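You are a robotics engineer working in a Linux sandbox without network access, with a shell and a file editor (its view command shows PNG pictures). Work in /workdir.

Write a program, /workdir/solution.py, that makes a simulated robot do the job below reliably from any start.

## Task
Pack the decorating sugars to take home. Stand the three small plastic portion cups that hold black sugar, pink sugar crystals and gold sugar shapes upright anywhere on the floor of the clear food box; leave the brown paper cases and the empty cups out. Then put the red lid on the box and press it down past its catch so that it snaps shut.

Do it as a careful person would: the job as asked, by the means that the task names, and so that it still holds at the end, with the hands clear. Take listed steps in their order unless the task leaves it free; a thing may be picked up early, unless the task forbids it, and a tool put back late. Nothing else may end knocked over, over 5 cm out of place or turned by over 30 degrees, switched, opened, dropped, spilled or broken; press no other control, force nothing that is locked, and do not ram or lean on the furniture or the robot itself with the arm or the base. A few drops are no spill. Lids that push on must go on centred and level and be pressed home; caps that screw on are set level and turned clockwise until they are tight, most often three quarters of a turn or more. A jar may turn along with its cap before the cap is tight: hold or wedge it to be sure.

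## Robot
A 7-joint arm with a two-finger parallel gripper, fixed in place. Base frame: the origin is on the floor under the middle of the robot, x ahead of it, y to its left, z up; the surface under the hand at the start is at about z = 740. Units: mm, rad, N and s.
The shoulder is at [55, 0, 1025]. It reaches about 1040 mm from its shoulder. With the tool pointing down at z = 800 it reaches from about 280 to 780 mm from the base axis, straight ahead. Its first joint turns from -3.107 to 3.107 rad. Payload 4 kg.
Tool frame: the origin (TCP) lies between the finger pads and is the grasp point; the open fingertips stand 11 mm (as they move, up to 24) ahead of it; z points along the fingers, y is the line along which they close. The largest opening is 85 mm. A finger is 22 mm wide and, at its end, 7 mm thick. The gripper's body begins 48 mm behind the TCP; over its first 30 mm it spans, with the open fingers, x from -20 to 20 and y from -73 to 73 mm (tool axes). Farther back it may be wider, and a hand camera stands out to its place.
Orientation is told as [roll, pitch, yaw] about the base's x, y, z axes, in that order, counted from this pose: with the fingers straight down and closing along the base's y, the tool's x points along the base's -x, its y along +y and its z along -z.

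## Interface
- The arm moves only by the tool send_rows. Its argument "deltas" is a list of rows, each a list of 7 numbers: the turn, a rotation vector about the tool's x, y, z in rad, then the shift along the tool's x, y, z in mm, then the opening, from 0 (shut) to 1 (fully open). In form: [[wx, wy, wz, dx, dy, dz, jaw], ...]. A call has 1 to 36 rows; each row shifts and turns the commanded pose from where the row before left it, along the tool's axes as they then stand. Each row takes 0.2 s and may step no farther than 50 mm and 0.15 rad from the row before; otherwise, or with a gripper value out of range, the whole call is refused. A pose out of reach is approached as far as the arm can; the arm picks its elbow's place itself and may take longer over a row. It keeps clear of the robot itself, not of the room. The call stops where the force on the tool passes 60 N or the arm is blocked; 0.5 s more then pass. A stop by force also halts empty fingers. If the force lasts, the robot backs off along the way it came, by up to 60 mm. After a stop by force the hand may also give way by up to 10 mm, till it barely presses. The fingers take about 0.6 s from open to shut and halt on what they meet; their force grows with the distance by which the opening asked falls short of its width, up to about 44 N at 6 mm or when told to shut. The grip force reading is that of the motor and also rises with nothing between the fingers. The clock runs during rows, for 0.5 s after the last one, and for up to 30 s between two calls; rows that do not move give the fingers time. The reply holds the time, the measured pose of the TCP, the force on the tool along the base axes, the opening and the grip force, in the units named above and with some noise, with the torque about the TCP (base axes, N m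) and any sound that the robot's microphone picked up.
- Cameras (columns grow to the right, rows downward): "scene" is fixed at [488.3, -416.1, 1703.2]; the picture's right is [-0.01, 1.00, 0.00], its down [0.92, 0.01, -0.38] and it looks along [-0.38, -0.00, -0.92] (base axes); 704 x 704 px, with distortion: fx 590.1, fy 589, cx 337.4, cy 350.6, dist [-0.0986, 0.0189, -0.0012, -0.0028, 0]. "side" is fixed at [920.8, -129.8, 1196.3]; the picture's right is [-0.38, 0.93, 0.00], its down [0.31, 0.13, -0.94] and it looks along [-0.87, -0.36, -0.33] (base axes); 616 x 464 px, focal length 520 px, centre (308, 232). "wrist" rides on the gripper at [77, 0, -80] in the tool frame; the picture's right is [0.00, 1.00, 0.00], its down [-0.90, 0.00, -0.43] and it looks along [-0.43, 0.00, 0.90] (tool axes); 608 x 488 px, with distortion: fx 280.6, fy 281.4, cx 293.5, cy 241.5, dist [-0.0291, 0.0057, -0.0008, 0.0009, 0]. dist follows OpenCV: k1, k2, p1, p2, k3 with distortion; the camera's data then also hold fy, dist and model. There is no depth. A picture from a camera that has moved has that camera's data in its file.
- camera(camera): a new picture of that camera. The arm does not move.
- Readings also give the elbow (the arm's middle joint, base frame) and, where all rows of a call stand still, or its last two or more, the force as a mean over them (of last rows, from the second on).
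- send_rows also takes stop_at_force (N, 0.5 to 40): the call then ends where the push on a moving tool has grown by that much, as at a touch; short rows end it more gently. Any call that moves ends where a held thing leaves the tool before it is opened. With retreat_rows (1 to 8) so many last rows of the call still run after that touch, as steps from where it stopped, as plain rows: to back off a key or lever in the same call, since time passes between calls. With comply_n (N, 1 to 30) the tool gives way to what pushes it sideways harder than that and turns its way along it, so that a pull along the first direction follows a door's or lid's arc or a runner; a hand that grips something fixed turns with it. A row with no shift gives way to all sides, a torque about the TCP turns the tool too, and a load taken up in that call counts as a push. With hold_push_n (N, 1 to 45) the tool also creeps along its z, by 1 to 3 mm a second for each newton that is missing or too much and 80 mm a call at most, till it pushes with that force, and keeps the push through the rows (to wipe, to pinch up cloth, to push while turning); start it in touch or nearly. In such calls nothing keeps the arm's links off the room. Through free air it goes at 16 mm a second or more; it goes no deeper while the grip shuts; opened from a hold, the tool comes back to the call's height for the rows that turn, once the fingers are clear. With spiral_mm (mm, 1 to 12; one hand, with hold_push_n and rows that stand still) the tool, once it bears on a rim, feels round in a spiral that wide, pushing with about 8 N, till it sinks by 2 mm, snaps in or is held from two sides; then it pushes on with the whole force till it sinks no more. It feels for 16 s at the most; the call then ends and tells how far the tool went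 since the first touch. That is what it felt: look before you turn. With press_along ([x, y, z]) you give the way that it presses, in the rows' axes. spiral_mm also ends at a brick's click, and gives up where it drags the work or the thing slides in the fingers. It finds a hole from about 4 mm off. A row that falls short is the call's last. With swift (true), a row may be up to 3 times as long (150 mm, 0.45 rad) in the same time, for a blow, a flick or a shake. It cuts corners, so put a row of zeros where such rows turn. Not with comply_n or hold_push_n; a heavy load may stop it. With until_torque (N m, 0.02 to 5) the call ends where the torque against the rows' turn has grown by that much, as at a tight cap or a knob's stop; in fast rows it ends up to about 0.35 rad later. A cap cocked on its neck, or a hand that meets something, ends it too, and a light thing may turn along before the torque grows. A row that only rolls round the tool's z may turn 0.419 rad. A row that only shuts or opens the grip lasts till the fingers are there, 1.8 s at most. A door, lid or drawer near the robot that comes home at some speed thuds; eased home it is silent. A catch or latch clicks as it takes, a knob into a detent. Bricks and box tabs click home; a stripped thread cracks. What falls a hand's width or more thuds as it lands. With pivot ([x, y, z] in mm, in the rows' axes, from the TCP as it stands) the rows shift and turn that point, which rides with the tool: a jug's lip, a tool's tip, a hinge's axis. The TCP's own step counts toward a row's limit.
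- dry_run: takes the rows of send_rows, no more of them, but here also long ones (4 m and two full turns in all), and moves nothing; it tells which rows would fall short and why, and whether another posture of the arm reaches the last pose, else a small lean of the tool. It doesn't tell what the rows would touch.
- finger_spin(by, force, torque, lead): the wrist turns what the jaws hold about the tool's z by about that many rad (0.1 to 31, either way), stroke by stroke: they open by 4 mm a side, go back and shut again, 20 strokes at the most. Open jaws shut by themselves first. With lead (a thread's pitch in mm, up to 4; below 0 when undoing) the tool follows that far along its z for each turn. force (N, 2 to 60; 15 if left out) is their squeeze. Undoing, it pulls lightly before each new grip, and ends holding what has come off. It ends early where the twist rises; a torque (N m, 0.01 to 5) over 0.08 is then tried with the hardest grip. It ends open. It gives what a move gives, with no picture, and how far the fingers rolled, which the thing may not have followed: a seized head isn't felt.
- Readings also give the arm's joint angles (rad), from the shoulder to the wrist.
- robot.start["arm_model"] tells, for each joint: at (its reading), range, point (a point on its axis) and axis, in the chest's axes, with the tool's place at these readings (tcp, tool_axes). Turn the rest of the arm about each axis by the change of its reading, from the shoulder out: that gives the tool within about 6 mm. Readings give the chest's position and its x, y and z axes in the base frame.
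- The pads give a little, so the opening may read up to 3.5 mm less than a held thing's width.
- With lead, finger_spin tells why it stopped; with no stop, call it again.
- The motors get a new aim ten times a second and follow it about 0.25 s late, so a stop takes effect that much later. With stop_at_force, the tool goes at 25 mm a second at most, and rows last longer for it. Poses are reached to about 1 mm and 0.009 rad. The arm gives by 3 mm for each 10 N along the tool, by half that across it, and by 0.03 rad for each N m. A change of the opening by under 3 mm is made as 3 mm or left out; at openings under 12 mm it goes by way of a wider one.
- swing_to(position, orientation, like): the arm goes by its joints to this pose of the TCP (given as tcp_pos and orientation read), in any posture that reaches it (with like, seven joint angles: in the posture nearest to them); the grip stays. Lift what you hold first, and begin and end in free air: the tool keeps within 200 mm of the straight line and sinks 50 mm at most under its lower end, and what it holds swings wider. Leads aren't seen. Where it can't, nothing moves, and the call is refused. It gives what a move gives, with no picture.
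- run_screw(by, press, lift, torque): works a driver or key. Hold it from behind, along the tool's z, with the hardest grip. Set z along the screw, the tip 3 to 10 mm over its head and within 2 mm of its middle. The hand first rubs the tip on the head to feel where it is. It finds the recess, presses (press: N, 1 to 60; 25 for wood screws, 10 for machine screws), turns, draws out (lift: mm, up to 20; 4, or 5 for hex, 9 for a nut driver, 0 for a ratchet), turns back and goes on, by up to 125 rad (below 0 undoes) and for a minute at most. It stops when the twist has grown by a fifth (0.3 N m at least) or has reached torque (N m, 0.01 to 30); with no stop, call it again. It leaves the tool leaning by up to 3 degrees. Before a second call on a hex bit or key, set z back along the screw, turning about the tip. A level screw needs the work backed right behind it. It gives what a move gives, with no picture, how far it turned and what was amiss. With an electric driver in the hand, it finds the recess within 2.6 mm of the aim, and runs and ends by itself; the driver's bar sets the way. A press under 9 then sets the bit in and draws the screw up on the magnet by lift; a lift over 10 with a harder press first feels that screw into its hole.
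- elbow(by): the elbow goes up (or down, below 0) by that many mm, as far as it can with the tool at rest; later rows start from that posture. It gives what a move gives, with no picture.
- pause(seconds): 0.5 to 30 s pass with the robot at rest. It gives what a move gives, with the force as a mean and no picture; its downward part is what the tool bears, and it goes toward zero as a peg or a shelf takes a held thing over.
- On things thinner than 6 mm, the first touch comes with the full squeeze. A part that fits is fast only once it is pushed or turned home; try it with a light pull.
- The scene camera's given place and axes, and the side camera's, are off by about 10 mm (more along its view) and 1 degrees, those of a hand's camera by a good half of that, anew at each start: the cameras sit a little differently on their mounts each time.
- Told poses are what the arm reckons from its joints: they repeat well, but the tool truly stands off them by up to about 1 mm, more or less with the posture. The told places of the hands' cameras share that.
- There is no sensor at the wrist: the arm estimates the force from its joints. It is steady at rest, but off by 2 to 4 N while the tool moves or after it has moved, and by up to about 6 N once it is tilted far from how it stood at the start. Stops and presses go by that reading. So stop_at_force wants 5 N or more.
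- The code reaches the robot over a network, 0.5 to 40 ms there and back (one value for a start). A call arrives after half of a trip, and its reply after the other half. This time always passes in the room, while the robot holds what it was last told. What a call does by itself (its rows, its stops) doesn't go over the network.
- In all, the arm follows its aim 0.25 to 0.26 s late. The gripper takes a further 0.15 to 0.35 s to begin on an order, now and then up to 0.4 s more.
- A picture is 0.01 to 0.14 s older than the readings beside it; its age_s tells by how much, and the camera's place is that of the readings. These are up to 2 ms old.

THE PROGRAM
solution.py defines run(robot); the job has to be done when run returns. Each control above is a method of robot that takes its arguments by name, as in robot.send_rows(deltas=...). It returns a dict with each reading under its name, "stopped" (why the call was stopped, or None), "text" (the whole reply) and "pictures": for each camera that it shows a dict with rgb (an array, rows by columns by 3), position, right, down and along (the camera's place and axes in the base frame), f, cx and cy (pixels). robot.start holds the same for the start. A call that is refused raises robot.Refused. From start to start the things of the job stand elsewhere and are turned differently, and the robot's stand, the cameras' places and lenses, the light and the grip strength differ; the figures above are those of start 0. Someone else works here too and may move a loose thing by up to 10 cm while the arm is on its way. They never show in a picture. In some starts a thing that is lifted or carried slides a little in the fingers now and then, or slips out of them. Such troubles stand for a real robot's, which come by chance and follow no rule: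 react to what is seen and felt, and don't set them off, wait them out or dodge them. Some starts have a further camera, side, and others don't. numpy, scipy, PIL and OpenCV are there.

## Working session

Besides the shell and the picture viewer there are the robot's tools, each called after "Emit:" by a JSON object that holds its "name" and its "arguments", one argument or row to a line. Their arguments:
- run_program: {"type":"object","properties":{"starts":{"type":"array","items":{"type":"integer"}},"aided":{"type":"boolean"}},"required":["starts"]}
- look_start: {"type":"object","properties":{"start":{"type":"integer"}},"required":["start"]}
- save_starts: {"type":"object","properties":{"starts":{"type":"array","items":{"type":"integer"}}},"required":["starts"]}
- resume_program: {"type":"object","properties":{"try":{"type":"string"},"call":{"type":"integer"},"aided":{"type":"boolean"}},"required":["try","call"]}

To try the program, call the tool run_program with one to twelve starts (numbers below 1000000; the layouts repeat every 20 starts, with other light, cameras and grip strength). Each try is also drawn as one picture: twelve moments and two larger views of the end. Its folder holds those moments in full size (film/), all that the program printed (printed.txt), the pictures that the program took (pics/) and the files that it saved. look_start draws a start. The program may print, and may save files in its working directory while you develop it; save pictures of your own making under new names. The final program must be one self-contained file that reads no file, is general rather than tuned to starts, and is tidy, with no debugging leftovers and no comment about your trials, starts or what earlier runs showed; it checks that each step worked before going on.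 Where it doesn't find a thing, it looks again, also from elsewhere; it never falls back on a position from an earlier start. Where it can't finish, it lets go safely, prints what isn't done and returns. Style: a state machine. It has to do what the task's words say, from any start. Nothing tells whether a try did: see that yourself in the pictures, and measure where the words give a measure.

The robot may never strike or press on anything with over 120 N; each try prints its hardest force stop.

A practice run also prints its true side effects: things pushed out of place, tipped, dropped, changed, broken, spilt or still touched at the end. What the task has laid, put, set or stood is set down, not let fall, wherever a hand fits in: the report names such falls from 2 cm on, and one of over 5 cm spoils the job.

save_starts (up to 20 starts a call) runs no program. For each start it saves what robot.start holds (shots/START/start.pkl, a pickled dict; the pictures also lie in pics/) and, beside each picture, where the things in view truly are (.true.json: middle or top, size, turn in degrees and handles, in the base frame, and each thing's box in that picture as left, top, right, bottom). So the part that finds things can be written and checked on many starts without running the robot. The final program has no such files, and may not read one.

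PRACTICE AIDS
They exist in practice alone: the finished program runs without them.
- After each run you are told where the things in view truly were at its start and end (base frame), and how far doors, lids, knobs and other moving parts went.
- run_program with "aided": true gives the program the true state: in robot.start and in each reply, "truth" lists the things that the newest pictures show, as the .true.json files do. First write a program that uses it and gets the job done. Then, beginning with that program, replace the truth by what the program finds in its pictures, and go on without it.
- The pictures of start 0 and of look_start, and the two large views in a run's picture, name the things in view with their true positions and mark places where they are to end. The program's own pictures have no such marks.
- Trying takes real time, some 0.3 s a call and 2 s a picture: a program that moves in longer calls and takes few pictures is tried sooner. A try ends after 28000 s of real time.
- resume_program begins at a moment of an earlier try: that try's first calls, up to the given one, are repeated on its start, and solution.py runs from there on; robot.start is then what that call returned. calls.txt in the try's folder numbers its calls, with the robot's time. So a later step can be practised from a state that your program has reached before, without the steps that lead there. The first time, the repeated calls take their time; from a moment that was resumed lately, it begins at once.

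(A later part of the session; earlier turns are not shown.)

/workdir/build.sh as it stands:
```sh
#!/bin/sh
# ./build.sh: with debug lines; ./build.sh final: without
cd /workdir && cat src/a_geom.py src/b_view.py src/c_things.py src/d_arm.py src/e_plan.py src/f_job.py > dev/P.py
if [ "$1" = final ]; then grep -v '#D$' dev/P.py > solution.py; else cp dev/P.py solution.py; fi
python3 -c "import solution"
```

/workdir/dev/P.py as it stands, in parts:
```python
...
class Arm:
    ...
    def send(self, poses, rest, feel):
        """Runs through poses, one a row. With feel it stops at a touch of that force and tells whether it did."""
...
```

View /workdir/v/a.png

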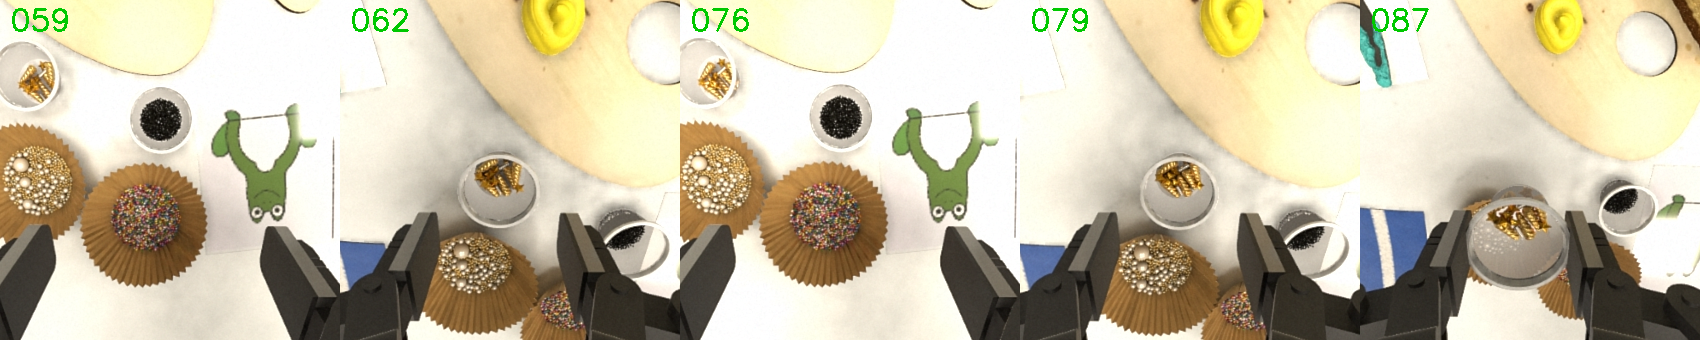

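```bash
cd /workdir && cat > dev/e16.py <<'E'
def run(robot):
    a=Arm(robot); a.jaw=52
    def g(w,n):
        t=a.reply['clock']; a.jaw=w; a.send([],n,None); r=a.reply
        return f"{r['clock']-t:.1f}s {r['opening']}/{r['finger_force']}{'!'+str(r['heard']) if r.get('heard') else ''}"
    for k in range(30):
        g(52,2); print(k,g(44,2),'|',g(40.4,1),'|',g(40.4,1),end='\n' if k%2 else '      ')
E
cat dev/P.py dev/e16.py > solution.py
```

```text
(no output)
```

Emit:
{"name": "resume_program", "arguments": {
  "try": "025_start6",
  "call": 54,
  "aided": true
}}

```text
start 6: the program crashed; ended at 80 s after 4 calls; force stops 0; side effects: none; picture: runs/026_start6/film.png
truly, at the start (base frame, mm): portion cup of black sugar middle [647.0, -67.0, 755.0], turned 90.0 degrees; box top [317.0, -137.0, 744.0], turned 81.0 degrees; portion cup of pink sugar crystals middle [675.0, -27.0, 755.0], turned 90.0 degrees; portion cup of gold sugar shapes middle [684.0, 17.0, 755.0], turned 90.0 degrees; take-home box middle [317.0, -137.0, 774.0], turned 81.0 degrees; table sponge middle [487.0, -315.0, 756.0]; frog pattern card middle [605.0, -200.0, 740.0], its own corners [[675.0, -308.0, 740.0], [676.0, -92.0, 740.0], [536.0, -92.0, 740.0], [535.0, -308.0, 740.0]], 100% lying open; baking case of rainbow sprinkles middle [574.0, -47.0, 755.0], turned 90.0 degrees; baking case of mixed sprinkles middle [762.0, -251.0, 755.0], turned 90.0 degrees; baking case of sugar pearls middle [612.0, 33.0, 755.0], turned 90.0 degrees
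truly, at the end (base frame, mm): portion cup of black sugar middle [647.0, -67.0, 755.0], turned 90.0 degrees; box top [317.0, -137.0, 744.0], turned 81.0 degrees; portion cup of pink sugar crystals middle [342.0, -131.0, 759.0], turned -12.0 degrees; portion cup of gold sugar shapes middle [684.0, 17.0, 755.0], turned 90.0 degrees; take-home box middle [317.0, -137.0, 774.0], turned 81.0 degrees; baking case of sugar pearls middle [612.0, 33.0, 755.0], turned 90.0 degrees; yellow icing dollop middle [772.0, -6.0, 749.0]; pink icing dollop middle [810.0, 32.0, 749.0]; baking case of rainbow sprinkles middle [574.0, -47.0, 755.0], turned 90.0 degrees; used wooden palette middle [808.0, -63.0, 742.0], turned 90.0 degrees; painted cake middle [818.0, -115.0, 760.0]; flat paint brush middle [823.0, 154.0, 744.0], turned -168.0 degrees; purple icing dollop middle [887.0, 19.0, 749.0]; paper towel middle [827.0, 172.0, 740.0], its own corners [[946.0, 123.0, 740.0], [919.0, 261.0, 740.0], [708.0, 220.0, 740.0], [735.0, 83.0, 740.0]], 100% lying open; dark icing spatula middle [827.0, 135.0, 748.0], turned -167.0 degrees; orange icing dollop middle [905.0, -12.0, 749.0]
Traceback (most recent call last):
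  File "solution.py", line 1223, in run
    g(52,2); print(k,g(44,2),'|',g(40.4,1),'|',g(40.4,1),end='\n' if k%2 else '      ')
                                               ~^^^^^^^^
  File "solution.py", line 1220, in g
    t=a.reply['clock']; a.jaw=w; a.send([],n,None); r=a.reply
                                 ~~~~~~^^^^^^^^^^^
  File "solution.py", line 554, in send
    raise Stopped(reason)
<run_path>.Stopped: stopped in row 1: the held thing left the tool; the commanded pose is now the measured one
```

```bash
cd /workdir && cat > dev/e16.py <<'E'
def run(robot):
    def g(w,n):
        r=robot.send_rows(deltas=[[0,0,0,0,0,0,w/85]]*n); t=r['clock']-T[0]; T[0]=r['clock']
        return f"{t:.1f}s {r['opening']}/{r['finger_force']}{'!'+str(r['heard']) if r.get('heard') else ''}{' LEFT' if r['stopped'] else ''}"
    T=[robot.start['clock']]
    for k in range(24):
        g(52,2); print(k,g(44,2),'|',g(40.4,1),'|',g(40.4,1),end='\n' if k%2 else '      ')
E
cp dev/e16.py solution.py
```

```text
(no output)
```

Emit:
{"name": "resume_program", "arguments": {
  "try": "025_start6",
  "call": 54,
  "aided": true
}}

```text
start 6: the program ran to its end; ended at 184 s after 96 calls; force stops 0; side effects: none; picture: runs/027_start6/film.png
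truly, at the start (base frame, mm): portion cup of black sugar middle [647.0, -67.0, 755.0], turned 90.0 degrees; box top [317.0, -137.0, 744.0], turned 81.0 degrees; portion cup of pink sugar crystals middle [675.0, -27.0, 755.0], turned 90.0 degrees; portion cup of gold sugar shapes middle [684.0, 17.0, 755.0], turned 90.0 degrees; take-home box middle [317.0, -137.0, 774.0], turned 81.0 degrees; table sponge middle [487.0, -315.0, 756.0]; frog pattern card middle [605.0, -200.0, 740.0], its own corners [[675.0, -308.0, 740.0], [676.0, -92.0, 740.0], [536.0, -92.0, 740.0], [535.0, -308.0, 740.0]], 100% lying open; baking case of rainbow sprinkles middle [574.0, -47.0, 755.0], turned 90.0 degrees; baking case of mixed sprinkles middle [762.0, -251.0, 755.0], turned 90.0 degrees; baking case of sugar pearls middle [612.0, 33.0, 755.0], turned 90.0 degrees
truly, at the end (base frame, mm): portion cup of black sugar middle [647.0, -67.0, 755.0], turned 90.0 degrees; box top [317.0, -137.0, 744.0], turned 81.0 degrees; portion cup of pink sugar crystals middle [342.0, -131.0, 759.0], turned -12.0 degrees; portion cup of gold sugar shapes middle [684.0, 17.0, 755.0], turned 90.0 degrees; take-home box middle [317.0, -137.0, 774.0], turned 81.0 degrees; baking case of sugar pearls middle [612.0, 33.0, 755.0], turned 90.0 degrees; yellow icing dollop middle [772.0, -6.0, 749.0]; pink icing dollop middle [810.0, 32.0, 749.0]; baking case of rainbow sprinkles middle [574.0, -47.0, 755.0], turned 90.0 degrees; used wooden palette middle [808.0, -63.0, 742.0], turned 90.0 degrees; painted cake middle [818.0, -115.0, 760.0]; flat paint brush middle [823.0, 154.0, 744.0], turned -168.0 degrees; purple icing dollop middle [887.0, 19.0, 749.0]; paper towel middle [827.0, 172.0, 740.0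], its own corners [[946.0, 123.0, 740.0], [919.0, 261.0, 740.0], [708.0, 220.0, 740.0], [735.0, 83.0, 740.0]], 100% lying open; dark icing spatula middle [827.0, 135.0, 748.0], turned -167.0 degrees; orange icing dollop middle [905.0, -12.0, 749.0]
0 1.2s 44.0/0.0 | 1.2s 43.2/0.0 | 0.5s 40.0/0.0 LEFT      1 1.1s 44.0/0.0 | 1.2s 40.0/0.0 | 0.8s 40.0/0.0
2 1.3s 44.0/0.0 | 1.2s 40.0/0.1 | 0.7s 40.0/0.1      3 1.3s 44.0/0.0 | 1.2s 40.0/0.1 | 0.7s 40.0/0.1
4 1.4s 44.0/0.1 | 1.2s 40.0/0.1 | 0.7s 40.0/0.1      5 1.1s 44.0/0.1 | 1.3s 40.0/0.1 | 0.7s 40.0/0.1
6 1.3s 44.0/0.0 | 1.2s 40.0/0.1 | 0.8s 40.0/0.0      7 1.3s 44.0/0.0 | 1.2s 40.0/0.0 | 0.7s 40.0/0.1
8 1.3s 44.0/0.2 | 1.2s 40.0/0.1 | 0.7s 40.0/0.1      9 1.4s 44.0/0.1 | 1.2s 40.0/0.1 | 0.7s 40.0/0.1
10 1.4s 44.0/0.1 | 1.2s 40.0/0.0 | 0.7s 40.0/0.1      11 1.3s 44.0/0.0 | 1.2s 40.0/0.0 | 0.8s 40.0/0.2
12 1.3s 44.0/0.0 | 1.2s 40.0/0.0 | 0.8s 40.0/0.0      13 1.3s 44.0/0.0 | 1.2s 40.0/0.0 | 0.7s 40.0/0.0
14 1.4s 44.0/0.0 | 1.2s 40.0/0.0 | 0.7s 40.0/0.0      15 1.3s 44.0/0.0 | 1.3s 40.0/0.0 | 0.7s 40.0/0.1
16 1.1s 44.0/0.1 | 1.2s 40.0/0.0 | 0.8s 40.0/0.1      17 1.3s 44.0/0.0 | 1.2s 40.0/0.0 | 0.8s 40.0/0.1
18 1.3s 44.0/0.0 | 1.2s 40.0/0.1 | 0.7s 40.0/0.1      19 1.3s 44.0/0.1 | 1.2s 40.0/0.1 | 0.7s 40.0/0.1
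20 1.1s 44.0/0.0 | 1.3s 40.0/0.0 | 0.7s 40.0/0.0      21 1.3s 44.0/0.0 | 1.3s 40.0/0.1 | 0.7s 40.0/0.0
22 1.3s 44.0/0.1 | 1.2s 40.0/0.0 | 0.7s 40.0/0.0      23 1.3s 44.0/0.0 | 1.2s 40.0/0.1 | 0.7s 40.0/0.1
```

```bash
cd /workdir && ls runs | head -32 | tr '\n' ' '; for r in $(grep -l -i crack runs/*/printed.txt); do echo "== $r"; head -14 $r | cut -c1-170; done | head -70
```

```text
002_start8 003_start8 004_start8 005_start8 006_start8 007_start1 007_start7 007_start8 008_start1 008_start13 008_start3 009_start1 009_start21 009_start3 009_start7 010_start1 010_start33 010_start7 011_start0 011_start10 011_start14 011_start15 011_start18 011_start19 011_start5 011_start9 013_start5 014_start1 014_start3 014_start7 015_start1 015_start12 == runs/008_start1/printed.txt
down t 14.5 p [673.5 181.6 777.8] rpy [-0.002, -0.002, -2.852] F [-0.2, -0.6, 0.1] op 54.3 ff 0.1  
42 t 16.3 p [673.5 181.6 777.8] rpy [-0.002, -0.002, -2.852] F [-0.4, -0.5, 0.1] op 42.4 ff 0.1  
    T portion cup of gold sugar shapes [674.0, 182.0, 755.0] -172.0 0 [740.0, 770.0]
39 t 18.2 p [673.4 181.7 777.6] rpy [-0.002, -0.002, -2.852] F [0.2, -0.5, 0.3] op 39.6 ff 0.1 stopped in row 4: the held thing left the tool; th [('heard', 'crack'), ('s
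    T portion cup of gold sugar shapes [674.0, 182.0, 755.0] -171.0 0 [740.0, 770.0]
up t 20.5 p [674.2 181.6 830. ] rpy [-0.002, -0.002, -2.852] F [-1.0, 1.3, -0.3] op 39.6 ff 0.1  
    T portion cup of gold sugar shapes [674.0, 182.0, 755.0] -171.0 0 [740.0, 770.0]
up t 22.1 p [614.6 182.1 830.6] rpy [-0.002, 0.0, -2.852] F [0.0, 0.8, -0.6] op 39.6 ff 0.1  
    T portion cup of gold sugar shapes [674.0, 182.0, 755.0] -171.0 0 [740.0, 770.0]
up t 23.5 p [673.1 182.6 829.3] rpy [0.007, -0.005, -2.852] F [-0.9, 0.8, 0.0] op 39.6 ff 0.0  
    T portion cup of gold sugar shapes [674.0, 182.0, 755.0] -171.0 0 [740.0, 770.0]
down t 26.1 p [674.  181.9 778.5] rpy [-0.001, -0.003, -2.852] F [-0.2, 0.6, 0.3] op 39.6 ff 0.0  
    T portion cup of gold sugar shapes [674.0, 182.0, 755.0] -171.0 0 [740.0, 770.0]
    T portion cup of gold sugar shapes [674.0, 182.0, 755.0] -171.0 0 [740.0, 770.0]
== runs/008_start13/printed.txt
down t 13.6 p [707.2 163.1 777.6] rpy [-0.004, 0.006, -2.89] F [0.0, -0.3, -1.7] op 54.4 ff 0.1  
0 t 15.9 p [707.1 163.6 779.5] rpy [-0.005, 0.006, -2.89] F [-0.8, 0.3, 2.1] op 26.9 ff 25.1  [('heard', 'crack')]
    T portion cup of gold sugar shapes [707.0, 163.0, 755.0] 103.0 0 [740.0, 770.0]
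up t 18.3 p [707.1 162.9 828.8] rpy [0.002, 0.003, -2.89] F [-1.1, 0.0, -0.8] op 24.3 ff 24.3  
    T portion cup of gold sugar shapes [707.0, 162.0, 804.0] 103.0 0 [789.0, 819.0]
up t 19.9 p [646.6 163.3 829.9] rpy [0.002, 0.003, -2.89] F [-0.1, -0.3, 0.0] op 24.3 ff 24.3  
    T portion cup of gold sugar shapes [647.0, 163.0, 805.0] 103.0 0 [790.0, 820.0]
up t 21.5 p [706.8 162.3 829.5] rpy [0.002, 0.002, -2.89] F [-1.3, 0.6, -1.7] op 24.3 ff 24.1  
    T portion cup of gold sugar shapes [707.0, 162.0, 805.0] 103.0 0 [789.0, 820.0]
down t 25.9 p [707.6 162.7 779.7] rpy [-0.003, -0.002, -2.889] F [-0.7, 0.1, 4.3] op 24.3 ff 24.2  
    T portion cup of gold sugar shapes [707.0, 162.0, 755.0] 103.0 0 [740.0, 770.0]
    T portion cup of gold sugar shapes [707.0, 162.0, 755.0] 103.0 0 [740.0, 770.0]
== runs/009_start1/printed.txt
strength 29.5 rel yaw 8.51071557708364
(41.5: 44.5/0.1 42.0/0.4 ) (41.0: 44.9/0.1 41.2/1.0 ) (40.5: 43.9/0.0 40.8/1.9 ) (40.0: 43.6/0.0 40.8/2.5 ) (39.5: 42.4/0.0 40.8/3.5 ) (39.0: 42.0/0.1 40.0/4.9 ) (38.5: 4
== runs/009_start21/printed.txt
strength 27.4 rel yaw 8.51071557708364
(41.5: 44.7/0.0 42.0/0.2 ) (41.0: 44.1/0.2 41.7/0.8 ) (40.5: 44.4/0.1 41.1/1.3 ) (40.0: 42.9/0.0 40.8/1.9 ) (39.5: 42.3/0.0 40.8/3.0 ) (39.0: 42.3/0.0 35.7/17.7 crack) 
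== runs/009_start7/printed.txt
strength 17.2 rel yaw -91.93145871328406
(41.5: 44.4/0.0 42.0/1.3 ) (41.0: 44.8/0.1 41.6/0.9 ) (40.5: 43.0/0.0 41.3/1.6 ) (40.0: 43.0/0.0 41.3/1.9 ) (39.5: 43.0/0.0 40.9/3.4 ) (39.0: 42.3/0.1 38.5/0.2 crack) 
== runs/010_start1/printed.txt
strength 29.5
41 1 41.6 0.7 | 41.6 1.4 791.0 0 
41 0 41.6 0.3 | 41.6 0.9 790.0 0 
40.6 1 40.8 0.3 | 40.8 1.0 791.0 0 
40.6 0 41.2 1.1 | 41.2 0.7 791.0 0 
40.6 1 41.2 0.2 | 41.2 0.8 791.0 0 
40.6 0 41.2 0.6 | 41.2 0.4 791.0 0 
40.2 1 41.2 2.2 | 41.2 1.8 790.0 0 
40.2 0 41.2 0.8 | 41.2 0.6 790.0 1 
40.2 1 40.8 1.8 | 40.8 2.4 790.0 0 
40.2 0 41.2 1.4 | 41.2 1.3 791.0 0 
39.8 1 40.8 2.4 | 40.8 2.1 790.0 0 
39.8 1 40.0 1.8 | 40.0 1.1 791.0 1 
39.8 0 39.6 0.1 | 39.6 0.0 755.0 0 crack
```

```bash
cd /workdir && ./build.sh && wc -l src/*.py solution.py && cat src/a_geom.py src/b_view.py
```

```text
   114 src/a_geom.py
   143 src/b_view.py
   213 src/c_things.py
   143 src/d_arm.py
   136 src/e_plan.py
   467 src/f_job.py
  1216 solution.py
  2432 total
"""Packs the three sugar cups into the food box and snaps the red lid shut.

Lengths are in mm, angles in rad and forces in N, all in the base frame unless a name says otherwise.
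"""
from collections import Counter, namedtuple
from contextlib import suppress
from functools import partial

import cv2
import numpy as np
from scipy import ndimage
from scipy.optimize import least_squares
from scipy.spatial.distance import cdist
from scipy.spatial.transform import Rotation

TABLE = 740.0
UP = np.array([0.0, 0.0, 1.0])
HALF_TURN = np.diag([-1.0, -1.0, 1.0, 1.0])

# Shapes are half length, half width and corner radius. A thing's frame lies in the middle of its top.
SUGARS = ("black", "pink", "gold")
CUP_HEIGHT = 30.0
CUP_RADIUS = 21.5
MOUTH_SHAPE = (20.1, 20.1, 20.1)    # where a cup's grey wall meets its bright rim

BOX_SHAPE = (81.2, 71.2, 26.7)
BOX_RIM = TABLE + 68.0
BOX_FLOOR = TABLE + 4.0
BOX_FLANGE = 6.0
BOX_TAPER = 10.0 / 64.0
BOX_FOOT = (9.5, 66.0)              # how far it lies inside the rim and under it

LID_SHAPE = (84.6, 74.6, 29.0)
LID_ON_TABLE = TABLE + 27.0         # it stands on the tabs at its two ends
LID_ON_BOX = BOX_RIM + 8.0
LID_SKIRT = 17.0
LID_FILLET = 2.0
LID_RIM_WIDTH = 12.0
LID_RECESS = 4.0                    # how far its plate lies under its rim


# ---------------------------------------------------------------- geometry

def wrap(angle):
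    return (angle + np.pi) % (2 * np.pi) - np.pi


def rot(x=0.0, y=0.0, z=0.0):
    return Rotation.from_rotvec([x, y, z]).as_matrix()


def turn_between(a, b):
    """Rotation vector, in the axes of pose a, that turns a into b."""
    return Rotation.from_matrix(a[:3, :3].T @ b[:3, :3]).as_rotvec()


def pose(place=(0.0, 0.0, 0.0), axes=np.eye(3)):
    result = np.eye(4)
    result[:3, :3], result[:3, 3] = axes, place
    return result


def level_pose(xy, z, yaw):
    return pose([xy[0], xy[1], z], rot(z=yaw))


def place_of(frame):
    return frame[:3, 3]


def raised(frame, by):
    return pose(by * UP) @ frame


def yaw_of(frame):
    return np.arctan2(frame[1, 0], frame[0, 0])


def slope_of(frame):
    return np.arccos(np.clip(frame[2, 2], -1, 1))


def carry(frame, points):
    return points @ frame[:3, :3].T + frame[:3, 3]


def gap(a, b):
    """Distance between two poses, seen from above."""
    return float(np.hypot(*(a[:2, 3] - b[:2, 3])))


def outline(shape, step):
    """Points and outward normals round a rectangle with rounded corners."""
    long, short, radius = shape
    points, normals = [], []
    for quarter, (a, b) in enumerate([(long, short), (short, long)] * 2):
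        side = np.arange(radius - b, b - radius, step)
        bend = np.linspace(0, np.pi / 2, int(np.ceil(radius * np.pi / 2 / step)), endpoint=False)
        angle = np.r_[0 * side, bend]
        normal = np.c_[np.cos(angle), np.sin(angle), 0 * angle]
        core = np.c_[0 * angle + a - radius, np.r_[side, 0 * bend + b - radius], 0 * angle]
        axes = rot(z=quarter * np.pi / 2)
        points.append((core + radius * normal) @ axes.T)
        normals.append(normal @ axes.T)
    return np.vstack(points), np.vstack(normals)


def outside(shape, points):
    """Signed distance of points from a rectangle with rounded corners, seen from above."""
    long, short, radius = shape
    a, b = np.abs(points[..., 0]) - long + radius, np.abs(points[..., 1]) - short + radius
    return np.hypot(np.maximum(a, 0), np.maximum(b, 0)) + np.minimum(np.maximum(a, b), 0) - radius


# ---------------------------------------------------------------- pictures

class View:
    """A white-balanced picture with its camera; mount holds the shift and turn that correct the camera."""

    def __init__(self, picture, mount):
        rgb = picture["rgb"].astype(np.float32)
        paleness = rgb.min(axis=2)
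        low, high = np.percentile(paleness, [80, 95])
        self.rgb = rgb / np.maximum(rgb[(paleness >= low) & (paleness <= high)].mean(axis=0), 1)
        self.washed_out = np.mean(paleness > 235) > 0.2
        self.grey = self.rgb.mean(axis=2)
        self.red = self.rgb[..., 0] - self.rgb[..., 1:].mean(axis=2)
        axes = np.array([picture["right"], picture["down"], picture["along"]], float).T
        self.told = pose(picture["position"], Rotation.from_matrix(axes).as_matrix())
        self.focal = np.array([picture["f"], picture.get("fy", picture["f"])])
        self.middle = np.array([picture["cx"], picture["cy"]])
        self.lens = picture.get("dist", np.zeros(5))
        self.mount = mount

    def camera(self, mount=None):
        mount = self.mount if mount is None else mount
        return self.told @ pose(mount[:3], rot(*mount[3:]))

    def project(self, points, mount=None):
        camera = self.camera(mount)
        local = (points - camera[:3, 3]) @ camera[:3, :3]
        x, y = (np.clip(local[..., i] / np.maximum(local[..., 2], 1), -1.6, 1.6) for i in (0, 1))
        k1, k2, p1, p2, k3 = self.lens
        r = x * x + y * y
        gain = 1 + r * (k1 + r * (k2 + r * k3))
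        bent = [x * gain + 2 * p1 * x * y + p2 * (r + 2 * x * x), y * gain + 2 * p2 * x * y + p1 * (r + 2 * y * y)]
        return np.stack(bent, axis=-1) * self.focal + self.middle

    def flatten(self, places, z):
        """The picture as it falls on a grid of places at one height; nan where the camera doesn't see."""
        pixels = self.project(np.dstack([places, np.full(places.shape[:2], z)])).astype(np.float32)
        return cv2.remap(self.rgb, pixels, None, cv2.INTER_LINEAR, borderValue=(np.nan,) * 3)


def grid(centre, half, step):
    ticks = np.arange(-half, half + step / 2, step)
    return np.dstack(np.meshgrid(centre[0] + ticks, centre[1] + ticks))


def sample(image, pixels):
    return ndimage.map_coordinates(image, [pixels[..., 1], pixels[..., 0]], order=1, cval=np.nan)


def correlate(image, kernel):
    return cv2.filter2D(image.astype(np.float32), -1, kernel.astype(np.float32), borderType=cv2.BORDER_CONSTANT)


def edge_directions(grey, blur, faint):
    """Gradient of brightness with every edge stronger than faint (per cell) scaled to about 1."""
    parts = [ndimage.gaussian_filter(grey, blur, order=order, truncate=3) for order in ((0, 1), (1, 0))]
    length = np.sqrt(parts[0] ** 2 + parts[1] ** 2 + faint ** 2)
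    return [np.nan_to_num(part / length) for part in parts]


def outline_score(directions, shape, yaw, step):
    """How well each cell fits as the middle of an outline that is brighter outside than inside."""
    points, normals = (part @ rot(z=yaw).T for part in outline(shape, step / 2))
    half = int(np.abs(points).max() / step) + 2
    cells = np.round(points[:, :2] / step).astype(int) + half
    score = 0
    for axis, direction in enumerate(directions):
        kernel = np.zeros((2 * half + 1, 2 * half + 1))
        np.add.at(kernel, (cells[:, 1], cells[:, 0]), normals[:, axis] / len(points))
        score = score + correlate(direction, kernel)
    return score


def peaks(score, spacing, least):
    """Cells of the local maxima, best first."""
    rows, columns = np.nonzero((score == ndimage.maximum_filter(score, int(spacing) | 1)) & (score > least))
    return sorted(zip(rows, columns), key=lambda cell: -score[cell])


Edges = namedtuple("Edges", "view points pixels across tried")


def trace(view, frame, points, normals, reach, steepness):
    """Looks up to reach pixels to both sides of a thing's expected outline for the real one."""
    pixels = view.project(carry(frame, points))
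    along = view.project(carry(frame, points + np.cross([0, 0, 1], normals))) - pixels
    across = np.c_[along[:, 1], -along[:, 0]] / (np.linalg.norm(along, axis=1)[:, None] + 1e-9)
    across *= np.sign(((view.project(carry(frame, points + normals)) - pixels) * across).sum(axis=1))[:, None]
    steps = np.arange(-reach - 3, reach + 3.01, 0.25)
    slope = steepness(view, pixels[:, None] + steps[:, None] * across[:, None])[:, 12:-12]
    seen = np.isfinite(slope).all(axis=1)
    slope = np.nan_to_num(slope)
    best = slope.argmax(axis=1)
    inner = np.clip(best, 1, slope.shape[1] - 2)
    before, top, after = (slope[np.arange(len(best)), inner + k] for k in (-1, 0, 1))
    offset = steps[12 + inner] + 0.125 * (before - after) / np.minimum(before - 2 * top + after, -1e-9)
    good = seen & (best == inner) & (top > 1)
    return Edges(view, points[good], (pixels + offset[:, None] * across)[good], across[good], len(points))


def misses(edges, frame, mount=None):
    """Distances in pixels between traced edges and the outline of a thing at frame."""
    return ((edges.view.project(carry(frame, edges.points), mount) - edges.pixels) * edges.across).sum(axis=1)


def rise(profiles):
    """Outward change per pixel along the profiles that trace takes."""
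    return 4 * ndimage.gaussian_filter1d(profiles, 3, axis=1, order=1)


def share_on(edges, frame):
    return (np.abs(misses(edges, frame)) < 0.9).sum() / edges.tried


def moved(frame, change):
    """A pose after a shift along its own axes and a turn about them."""
    return frame @ pose(change[:3], rot(*change[3:]))


FREE = np.eye(6)            # freedoms of a fit: each row is a shift and turn that it may apply
SLIDE, SLIDE_AND_TURN = FREE[[0, 1]], FREE[[0, 1, 5]]
UNITS = np.array([1, 1, 1, 0.01, 0.01, 0.01])
MOUNT_SPREAD = np.array([10, 10, 10, 2, 2, 2])
Fit = namedtuple("Fit", "frame share edges")


def fit(view, frame, tracer, freedoms, reaches):
    """Moves a pose until a thing's outline lies on the edges in a view; share tells how much of it does."""
    for reach in reaches:
        edges = tracer(view, frame, reach)
        if len(edges.points) < 12:
            return Fit(frame, 0.0, edges)

        def candidate(values, start=frame):
            return moved(start, values @ freedoms * UNITS)

        def errors(values):
            return np.r_[misses(edges, candidate(values)), 0.02 * values]

        frame = candidate(least_squares(errors, np.zeros(len(freedoms)), loss="cauchy", f_scale=reach / 6).x)
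    return Fit(frame, share_on(edges, frame), edges)
```

```bash
cd /workdir && cat src/c_things.py
```

```text
# ---------------------------------------------------------------- the lid

def trace_lid(view, frame, reach):
    """The lid's silhouette is the shoulder of its rim, or the foot of its skirt on sides that face the camera."""
    points, normals = outline(LID_SHAPE, 3.0)
    sight = carry(np.linalg.inv(frame), view.camera()[:3, 3]) - points
    lean = np.arctan2(-(sight * normals).sum(axis=1), sight[:, 2])[:, None]
    shoulder = points + LID_FILLET * ((np.cos(lean) - 1) * normals + (np.sin(lean) - 1) * UP)
    skirt_shows = lean[:, 0] < 0
    tab_shows = skirt_shows & (np.abs(points[:, 1]) < 40)
    points = np.where(skirt_shows[:, None], points - LID_SKIRT * UP, shoulder)
    return trace(view, frame, points[~tab_shows], normals[~tab_shows], reach,
                 lambda view, pixels: -rise(sample(view.red, pixels)) / 0.03)


def red_mask(rgb, palest):
    red, green, blue = np.moveaxis(np.nan_to_num(rgb), -1, 0)
    return (red > 0.25) & (np.maximum(green, blue) < palest * red) & (green - blue < 0.25 * (red - blue))


def spot_lid(view, centre, half, z=LID_ON_TABLE):
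    """Rough pose of the largest red patch, taken as a level lid; a list, empty if there is none."""
    step = 3.0
    places = grid(centre, half, step)
    red = red_mask(view.flatten(places, z - 4), 0.75 if view.washed_out else 0.6)
    labels, _ = ndimage.label(ndimage.binary_opening(ndimage.binary_fill_holes(red), iterations=2))
    areas = np.bincount(labels.ravel(), minlength=2)[1:] * step ** 2
    if areas.max() < 5000:
        return []
    middle, (first, second), degrees = cv2.minAreaRect(places[labels == areas.argmax() + 1].astype(np.float32))
    return [level_pose(middle, z, np.radians(degrees) + (first < second) * np.pi / 2)]


def measure_lid(view, centre):
    """Pose of the lid in a close view, or None: level on the table if that fits well, else any way."""
    for rough in spot_lid(view, centre, 240):
        level = fit(view, rough, trace_lid, SLIDE_AND_TURN, (12, 6, 2))
        if level.share > 0.8:
            return level.frame
        starts = [seen @ level_pose((0, 0), 0, turn) for z in (LID_ON_TABLE, LID_ON_BOX)
                  for seen in spot_lid(view, centre, 240, z) for turn in (0, np.pi / 2)]
        free = max((fit(view, start, trace_lid, FREE, (24, 12, 6, 2)) for start in starts), key=lambda f: f.share)
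        if free.share > 0.6:
            flat = abs(free.frame[2, 3] - LID_ON_TABLE) < 4 and slope_of(free.frame) < 0.05
            return level_pose(free.frame[:2, 3], LID_ON_TABLE, yaw_of(free.frame)) if flat else free.frame
    return None


def same_end(frame, other):
    """The pose of a box or lid, turned by half a turn if that brings it nearer to the other pose."""
    return frame if frame[:3, 0] @ other[:3, 0] > 0 else frame @ HALF_TURN


def correct_hand_camera(sightings):
    """Mount of the hand camera, and the lid's pose, that agree best with fits of the lid in several views."""
    edges = [sighting.edges for sighting in sightings]
    frame, mount = sightings[0].frame, np.zeros(6)
    for _ in range(3):
        def unpack(values, start=frame):
            return moved(start, np.r_[values[:2], 0, 0, 0, values[2]] * UNITS), values[3:] * UNITS

        def errors(values):
            return np.concatenate([misses(e, *unpack(values)) for e in edges] + [values[3:] / MOUNT_SPREAD])

        frame, mount = unpack(least_squares(errors, np.r_[0, 0, 0, mount / UNITS], loss="soft_l1", f_scale=0.5).x)
        for e in edges:
            e.view.mount = mount
        edges = [trace_lid(e.view, frame, 3) for e in edges]
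    return mount, frame, min(share_on(e, frame) for e in edges)


# ---------------------------------------------------------------- the box

def box_steepness(view, pixels):
    """The clear plastic darkens a pale ground and lightens a dark one."""
    profiles = sample(view.grey, pixels)
    return rise(profiles) * np.sign(profiles[:, -4:].mean(axis=1, keepdims=True) - 0.55) / 0.006


def trace_box(view, frame, reach):
    """The box's silhouette is its rim, or its foot on sides that are seen from far outside."""
    points, normals = outline(BOX_SHAPE, 3.0)
    sight = carry(np.linalg.inv(frame), view.camera()[:3, 3]) - points
    foot_shows = BOX_FOOT[1] * (sight * normals).sum(axis=1) > BOX_FOOT[0] * sight[:, 2]
    points = points - foot_shows[:, None] * (BOX_FOOT[0] * normals + BOX_FOOT[1] * UP)
    return trace(view, frame, points, normals, reach, box_steepness)


def fit_box(view, rough, spread=3.0, turns=(0.0,)):
    """The rim has an inner edge too, so the fit begins from several places round the rough pose."""
    shifts = grid((0, 0), spread, 6.0).reshape(-1, 2).tolist() + [[0, 0]]
    fits = [fit(view, rough @ level_pose(shift, 0, turn), trace_box, SLIDE_AND_TURN, (4, 2, 2))
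            for shift in shifts for turn in turns]
    return max(fits, key=lambda found: found.share)


def measure_box(view, centre, half, least):
    """Pose of the box's rim, if at least that share of its outline shows, or None."""
    for rough in spot_box(view, centre, half):
        found = fit_box(view, rough)
        if found.share < 0.85:
            found = fit_box(view, rough, 12.0, (0, np.pi / 2))
        print("          box", place_of(found.frame), np.degrees([yaw_of(found.frame)]), round(found.share, 2))  #D
        if found.share > least:
            return found.frame
    return None


def spot_box(view, centre, half):
    """Rough poses of the best outlines of the box's size that have something pale inside."""
    step = 3.0
    fine = grid(centre, half, step / 2)
    places, rgb = fine[::2, ::2], cv2.GaussianBlur(view.flatten(fine, BOX_RIM), (3, 3), 0)[::2, ::2]
    grey = rgb.mean(axis=2)
    coloured = np.ptp(rgb, axis=2) > 0.2
    usable = ~ndimage.binary_dilation(coloured | (np.abs(grey - 0.55) < 0.08))
    sign = np.sign(np.nan_to_num(grey) - 0.55) * usable
    directions = [part * sign for part in edge_directions(grey, 0.7, 0.008)]
    pale = cv2.blur(((grey > 0.55) & ~coloured).astype(np.float32), (int(110 / step),) * 2)
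    yaws = np.radians(np.arange(0, 180, 3))
    scores = np.array([outline_score(directions, BOX_SHAPE, yaw, step) for yaw in yaws])
    cells = peaks(scores.max(axis=0) * np.clip(pale / 0.4, 0, 1), 200 / step, 0.42)
    return [level_pose(places[cell], BOX_RIM, yaws[scores[:, cell[0], cell[1]].argmax()]) for cell in cells[:3]]


# ---------------------------------------------------------------- the cups

def trace_cup(view, frame, reach):
    return trace(view, frame, *outline(MOUTH_SHAPE, 2.0), reach,
                 lambda view, pixels: rise(sample(view.grey, pixels)) / 0.01)


def sugar_mask(rgb, sugar):
    red, green, blue = np.moveaxis(np.nan_to_num(rgb, nan=1.0), -1, 0)
    if sugar == "black":
        return np.maximum(red, green) < 0.35
    if sugar == "pink":
        return (blue - green > 0.03) & (red - green > 0.04) & (green > 0.6 * red)
    return (blue < 0.72 * red) & (green - blue > 0.4 * (red - blue)) & (green < 0.92 * red) & (red > 0.25)


def spot_rims(view, centre, half, floor=TABLE):
    """Scores and places of the pale, cup-sized rims over a floor."""
    step = 1.0 if half < 200 else 1.5
    places = grid(centre, half, step)
    grey = view.flatten(places, floor + CUP_HEIGHT).mean(axis=2)
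    faint = 0.003 if view.washed_out else 0.008
    rings = outline_score(edge_directions(grey, 0.9 / step, faint * step), MOUTH_SHAPE, 0, step)
    circle = outline((CUP_RADIUS,) * 3, 4.0)[0][None, :, :2]
    for cell in peaks(rings, 25 / step, 0.45):
        rim = view.flatten(places[cell] + circle, floor + CUP_HEIGHT)[0]
        pale = np.mean((rim.min(axis=1) > 0.55) & (np.ptp(rim, axis=1) < 0.17))
        yield rings[cell] * min(1, pale / 0.7), places[cell]


def spot_cups(view, centre, half, sugar, floor=TABLE):
    """Rough poses of the rims that have this sugar on their bottom, best first."""
    bottom = grid((0, 0), 12, 1.5)
    disc = np.hypot(bottom[..., 0], bottom[..., 1]) <= 12
    full, least = (0.35, 0.45) if view.washed_out else (0.5, 0.55)
    found = [(score * min(1, sugar_mask(view.flatten(xy + bottom, floor + 6)[disc], sugar).mean() / full), xy)
             for score, xy in spot_rims(view, centre, half, floor)]
    found.sort(key=lambda entry: -entry[0])
    return [level_pose(xy, floor + CUP_HEIGHT, 0) for score, xy in found[:3] if score > least]


def measure_cup(view, centre, half, sugar, floor=TABLE):
    """Pose of the rim of the upright cup with this sugar in a close view, or None."""
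    for rough in spot_cups(view, centre, half, sugar, floor):
        found = fit(view, rough, trace_cup, SLIDE, (2, 2))
        if found.share > 0.3:
            return found.frame if gap(found.frame, rough) < 1.5 else rough
    return None


def shows_held_cup(view, tool, sugar):
    places = grid(place_of(tool), 15, 1.5)
    print("          in hand", round(sugar_mask(view.flatten(places, tool[2, 3] - CUP_HEIGHT), sugar).mean(), 2))  #D
    return sugar_mask(view.flatten(places, tool[2, 3] - CUP_HEIGHT), sugar).mean() > 0.05


def clutter_near(view, centre):
    """Round a cup: the middles of other cups, places that the fingers must shun, and some that they had better."""
    rims = [xy for score, xy in spot_rims(view, centre, 90) if score > 0.55 and np.hypot(*(xy - centre[:2])) > 38]
    places = grid(centre, 70, 2.0)
    rgb = np.nan_to_num(view.flatten(places, TABLE + CUP_HEIGHT), nan=1.0)
    coloured = rgb.min(axis=2) < 0.62 * rgb.max(axis=2)
    warm = coloured & (rgb[..., 0] > rgb[..., 1]) & (rgb[..., 0] > rgb[..., 2])
    beyond = np.hypot(*(places - centre[:2]).transpose(2, 0, 1)) > CUP_RADIUS
    return rims, *[places[ndimage.binary_opening(mask, np.ones((3, 3))) & beyond]
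                   for mask in (warm, coloured | (rgb.max(axis=2) < 0.3))]


# ---------------------------------------------------------------- the fixed cameras

def find_landmarks(view, lids, cups):
    """Pairs of edges in a fixed camera's view and the poses that the hand camera gave for the same things."""
    pairs = [(fit(view, same_end(rough, lid), trace_lid, SLIDE_AND_TURN, (6, 3, 2)), lid)
             for lid in lids for rough in spot_lid(view, lid[:2, 3], 150)]
    for sugar, cup in cups.items():
        pairs += [(fit(view, rough, trace_cup, SLIDE, (2, 2)), cup)
                  for rough in spot_cups(view, cup[:2, 3], 60, sugar, cup[2, 3] - CUP_HEIGHT)[:1]]
    return [(found.edges, frame) for found, frame in pairs if found.share > 0.4 and gap(found.frame, frame) < 55]


def correct_fixed_camera(landmarks):
    def errors(values):
        return np.concatenate([misses(edges, frame, values * UNITS) for edges, frame in landmarks]
                              + [values / MOUNT_SPREAD])

    return least_squares(errors, np.zeros(6), loss="soft_l1", f_scale=0.5).x * UNITS
```

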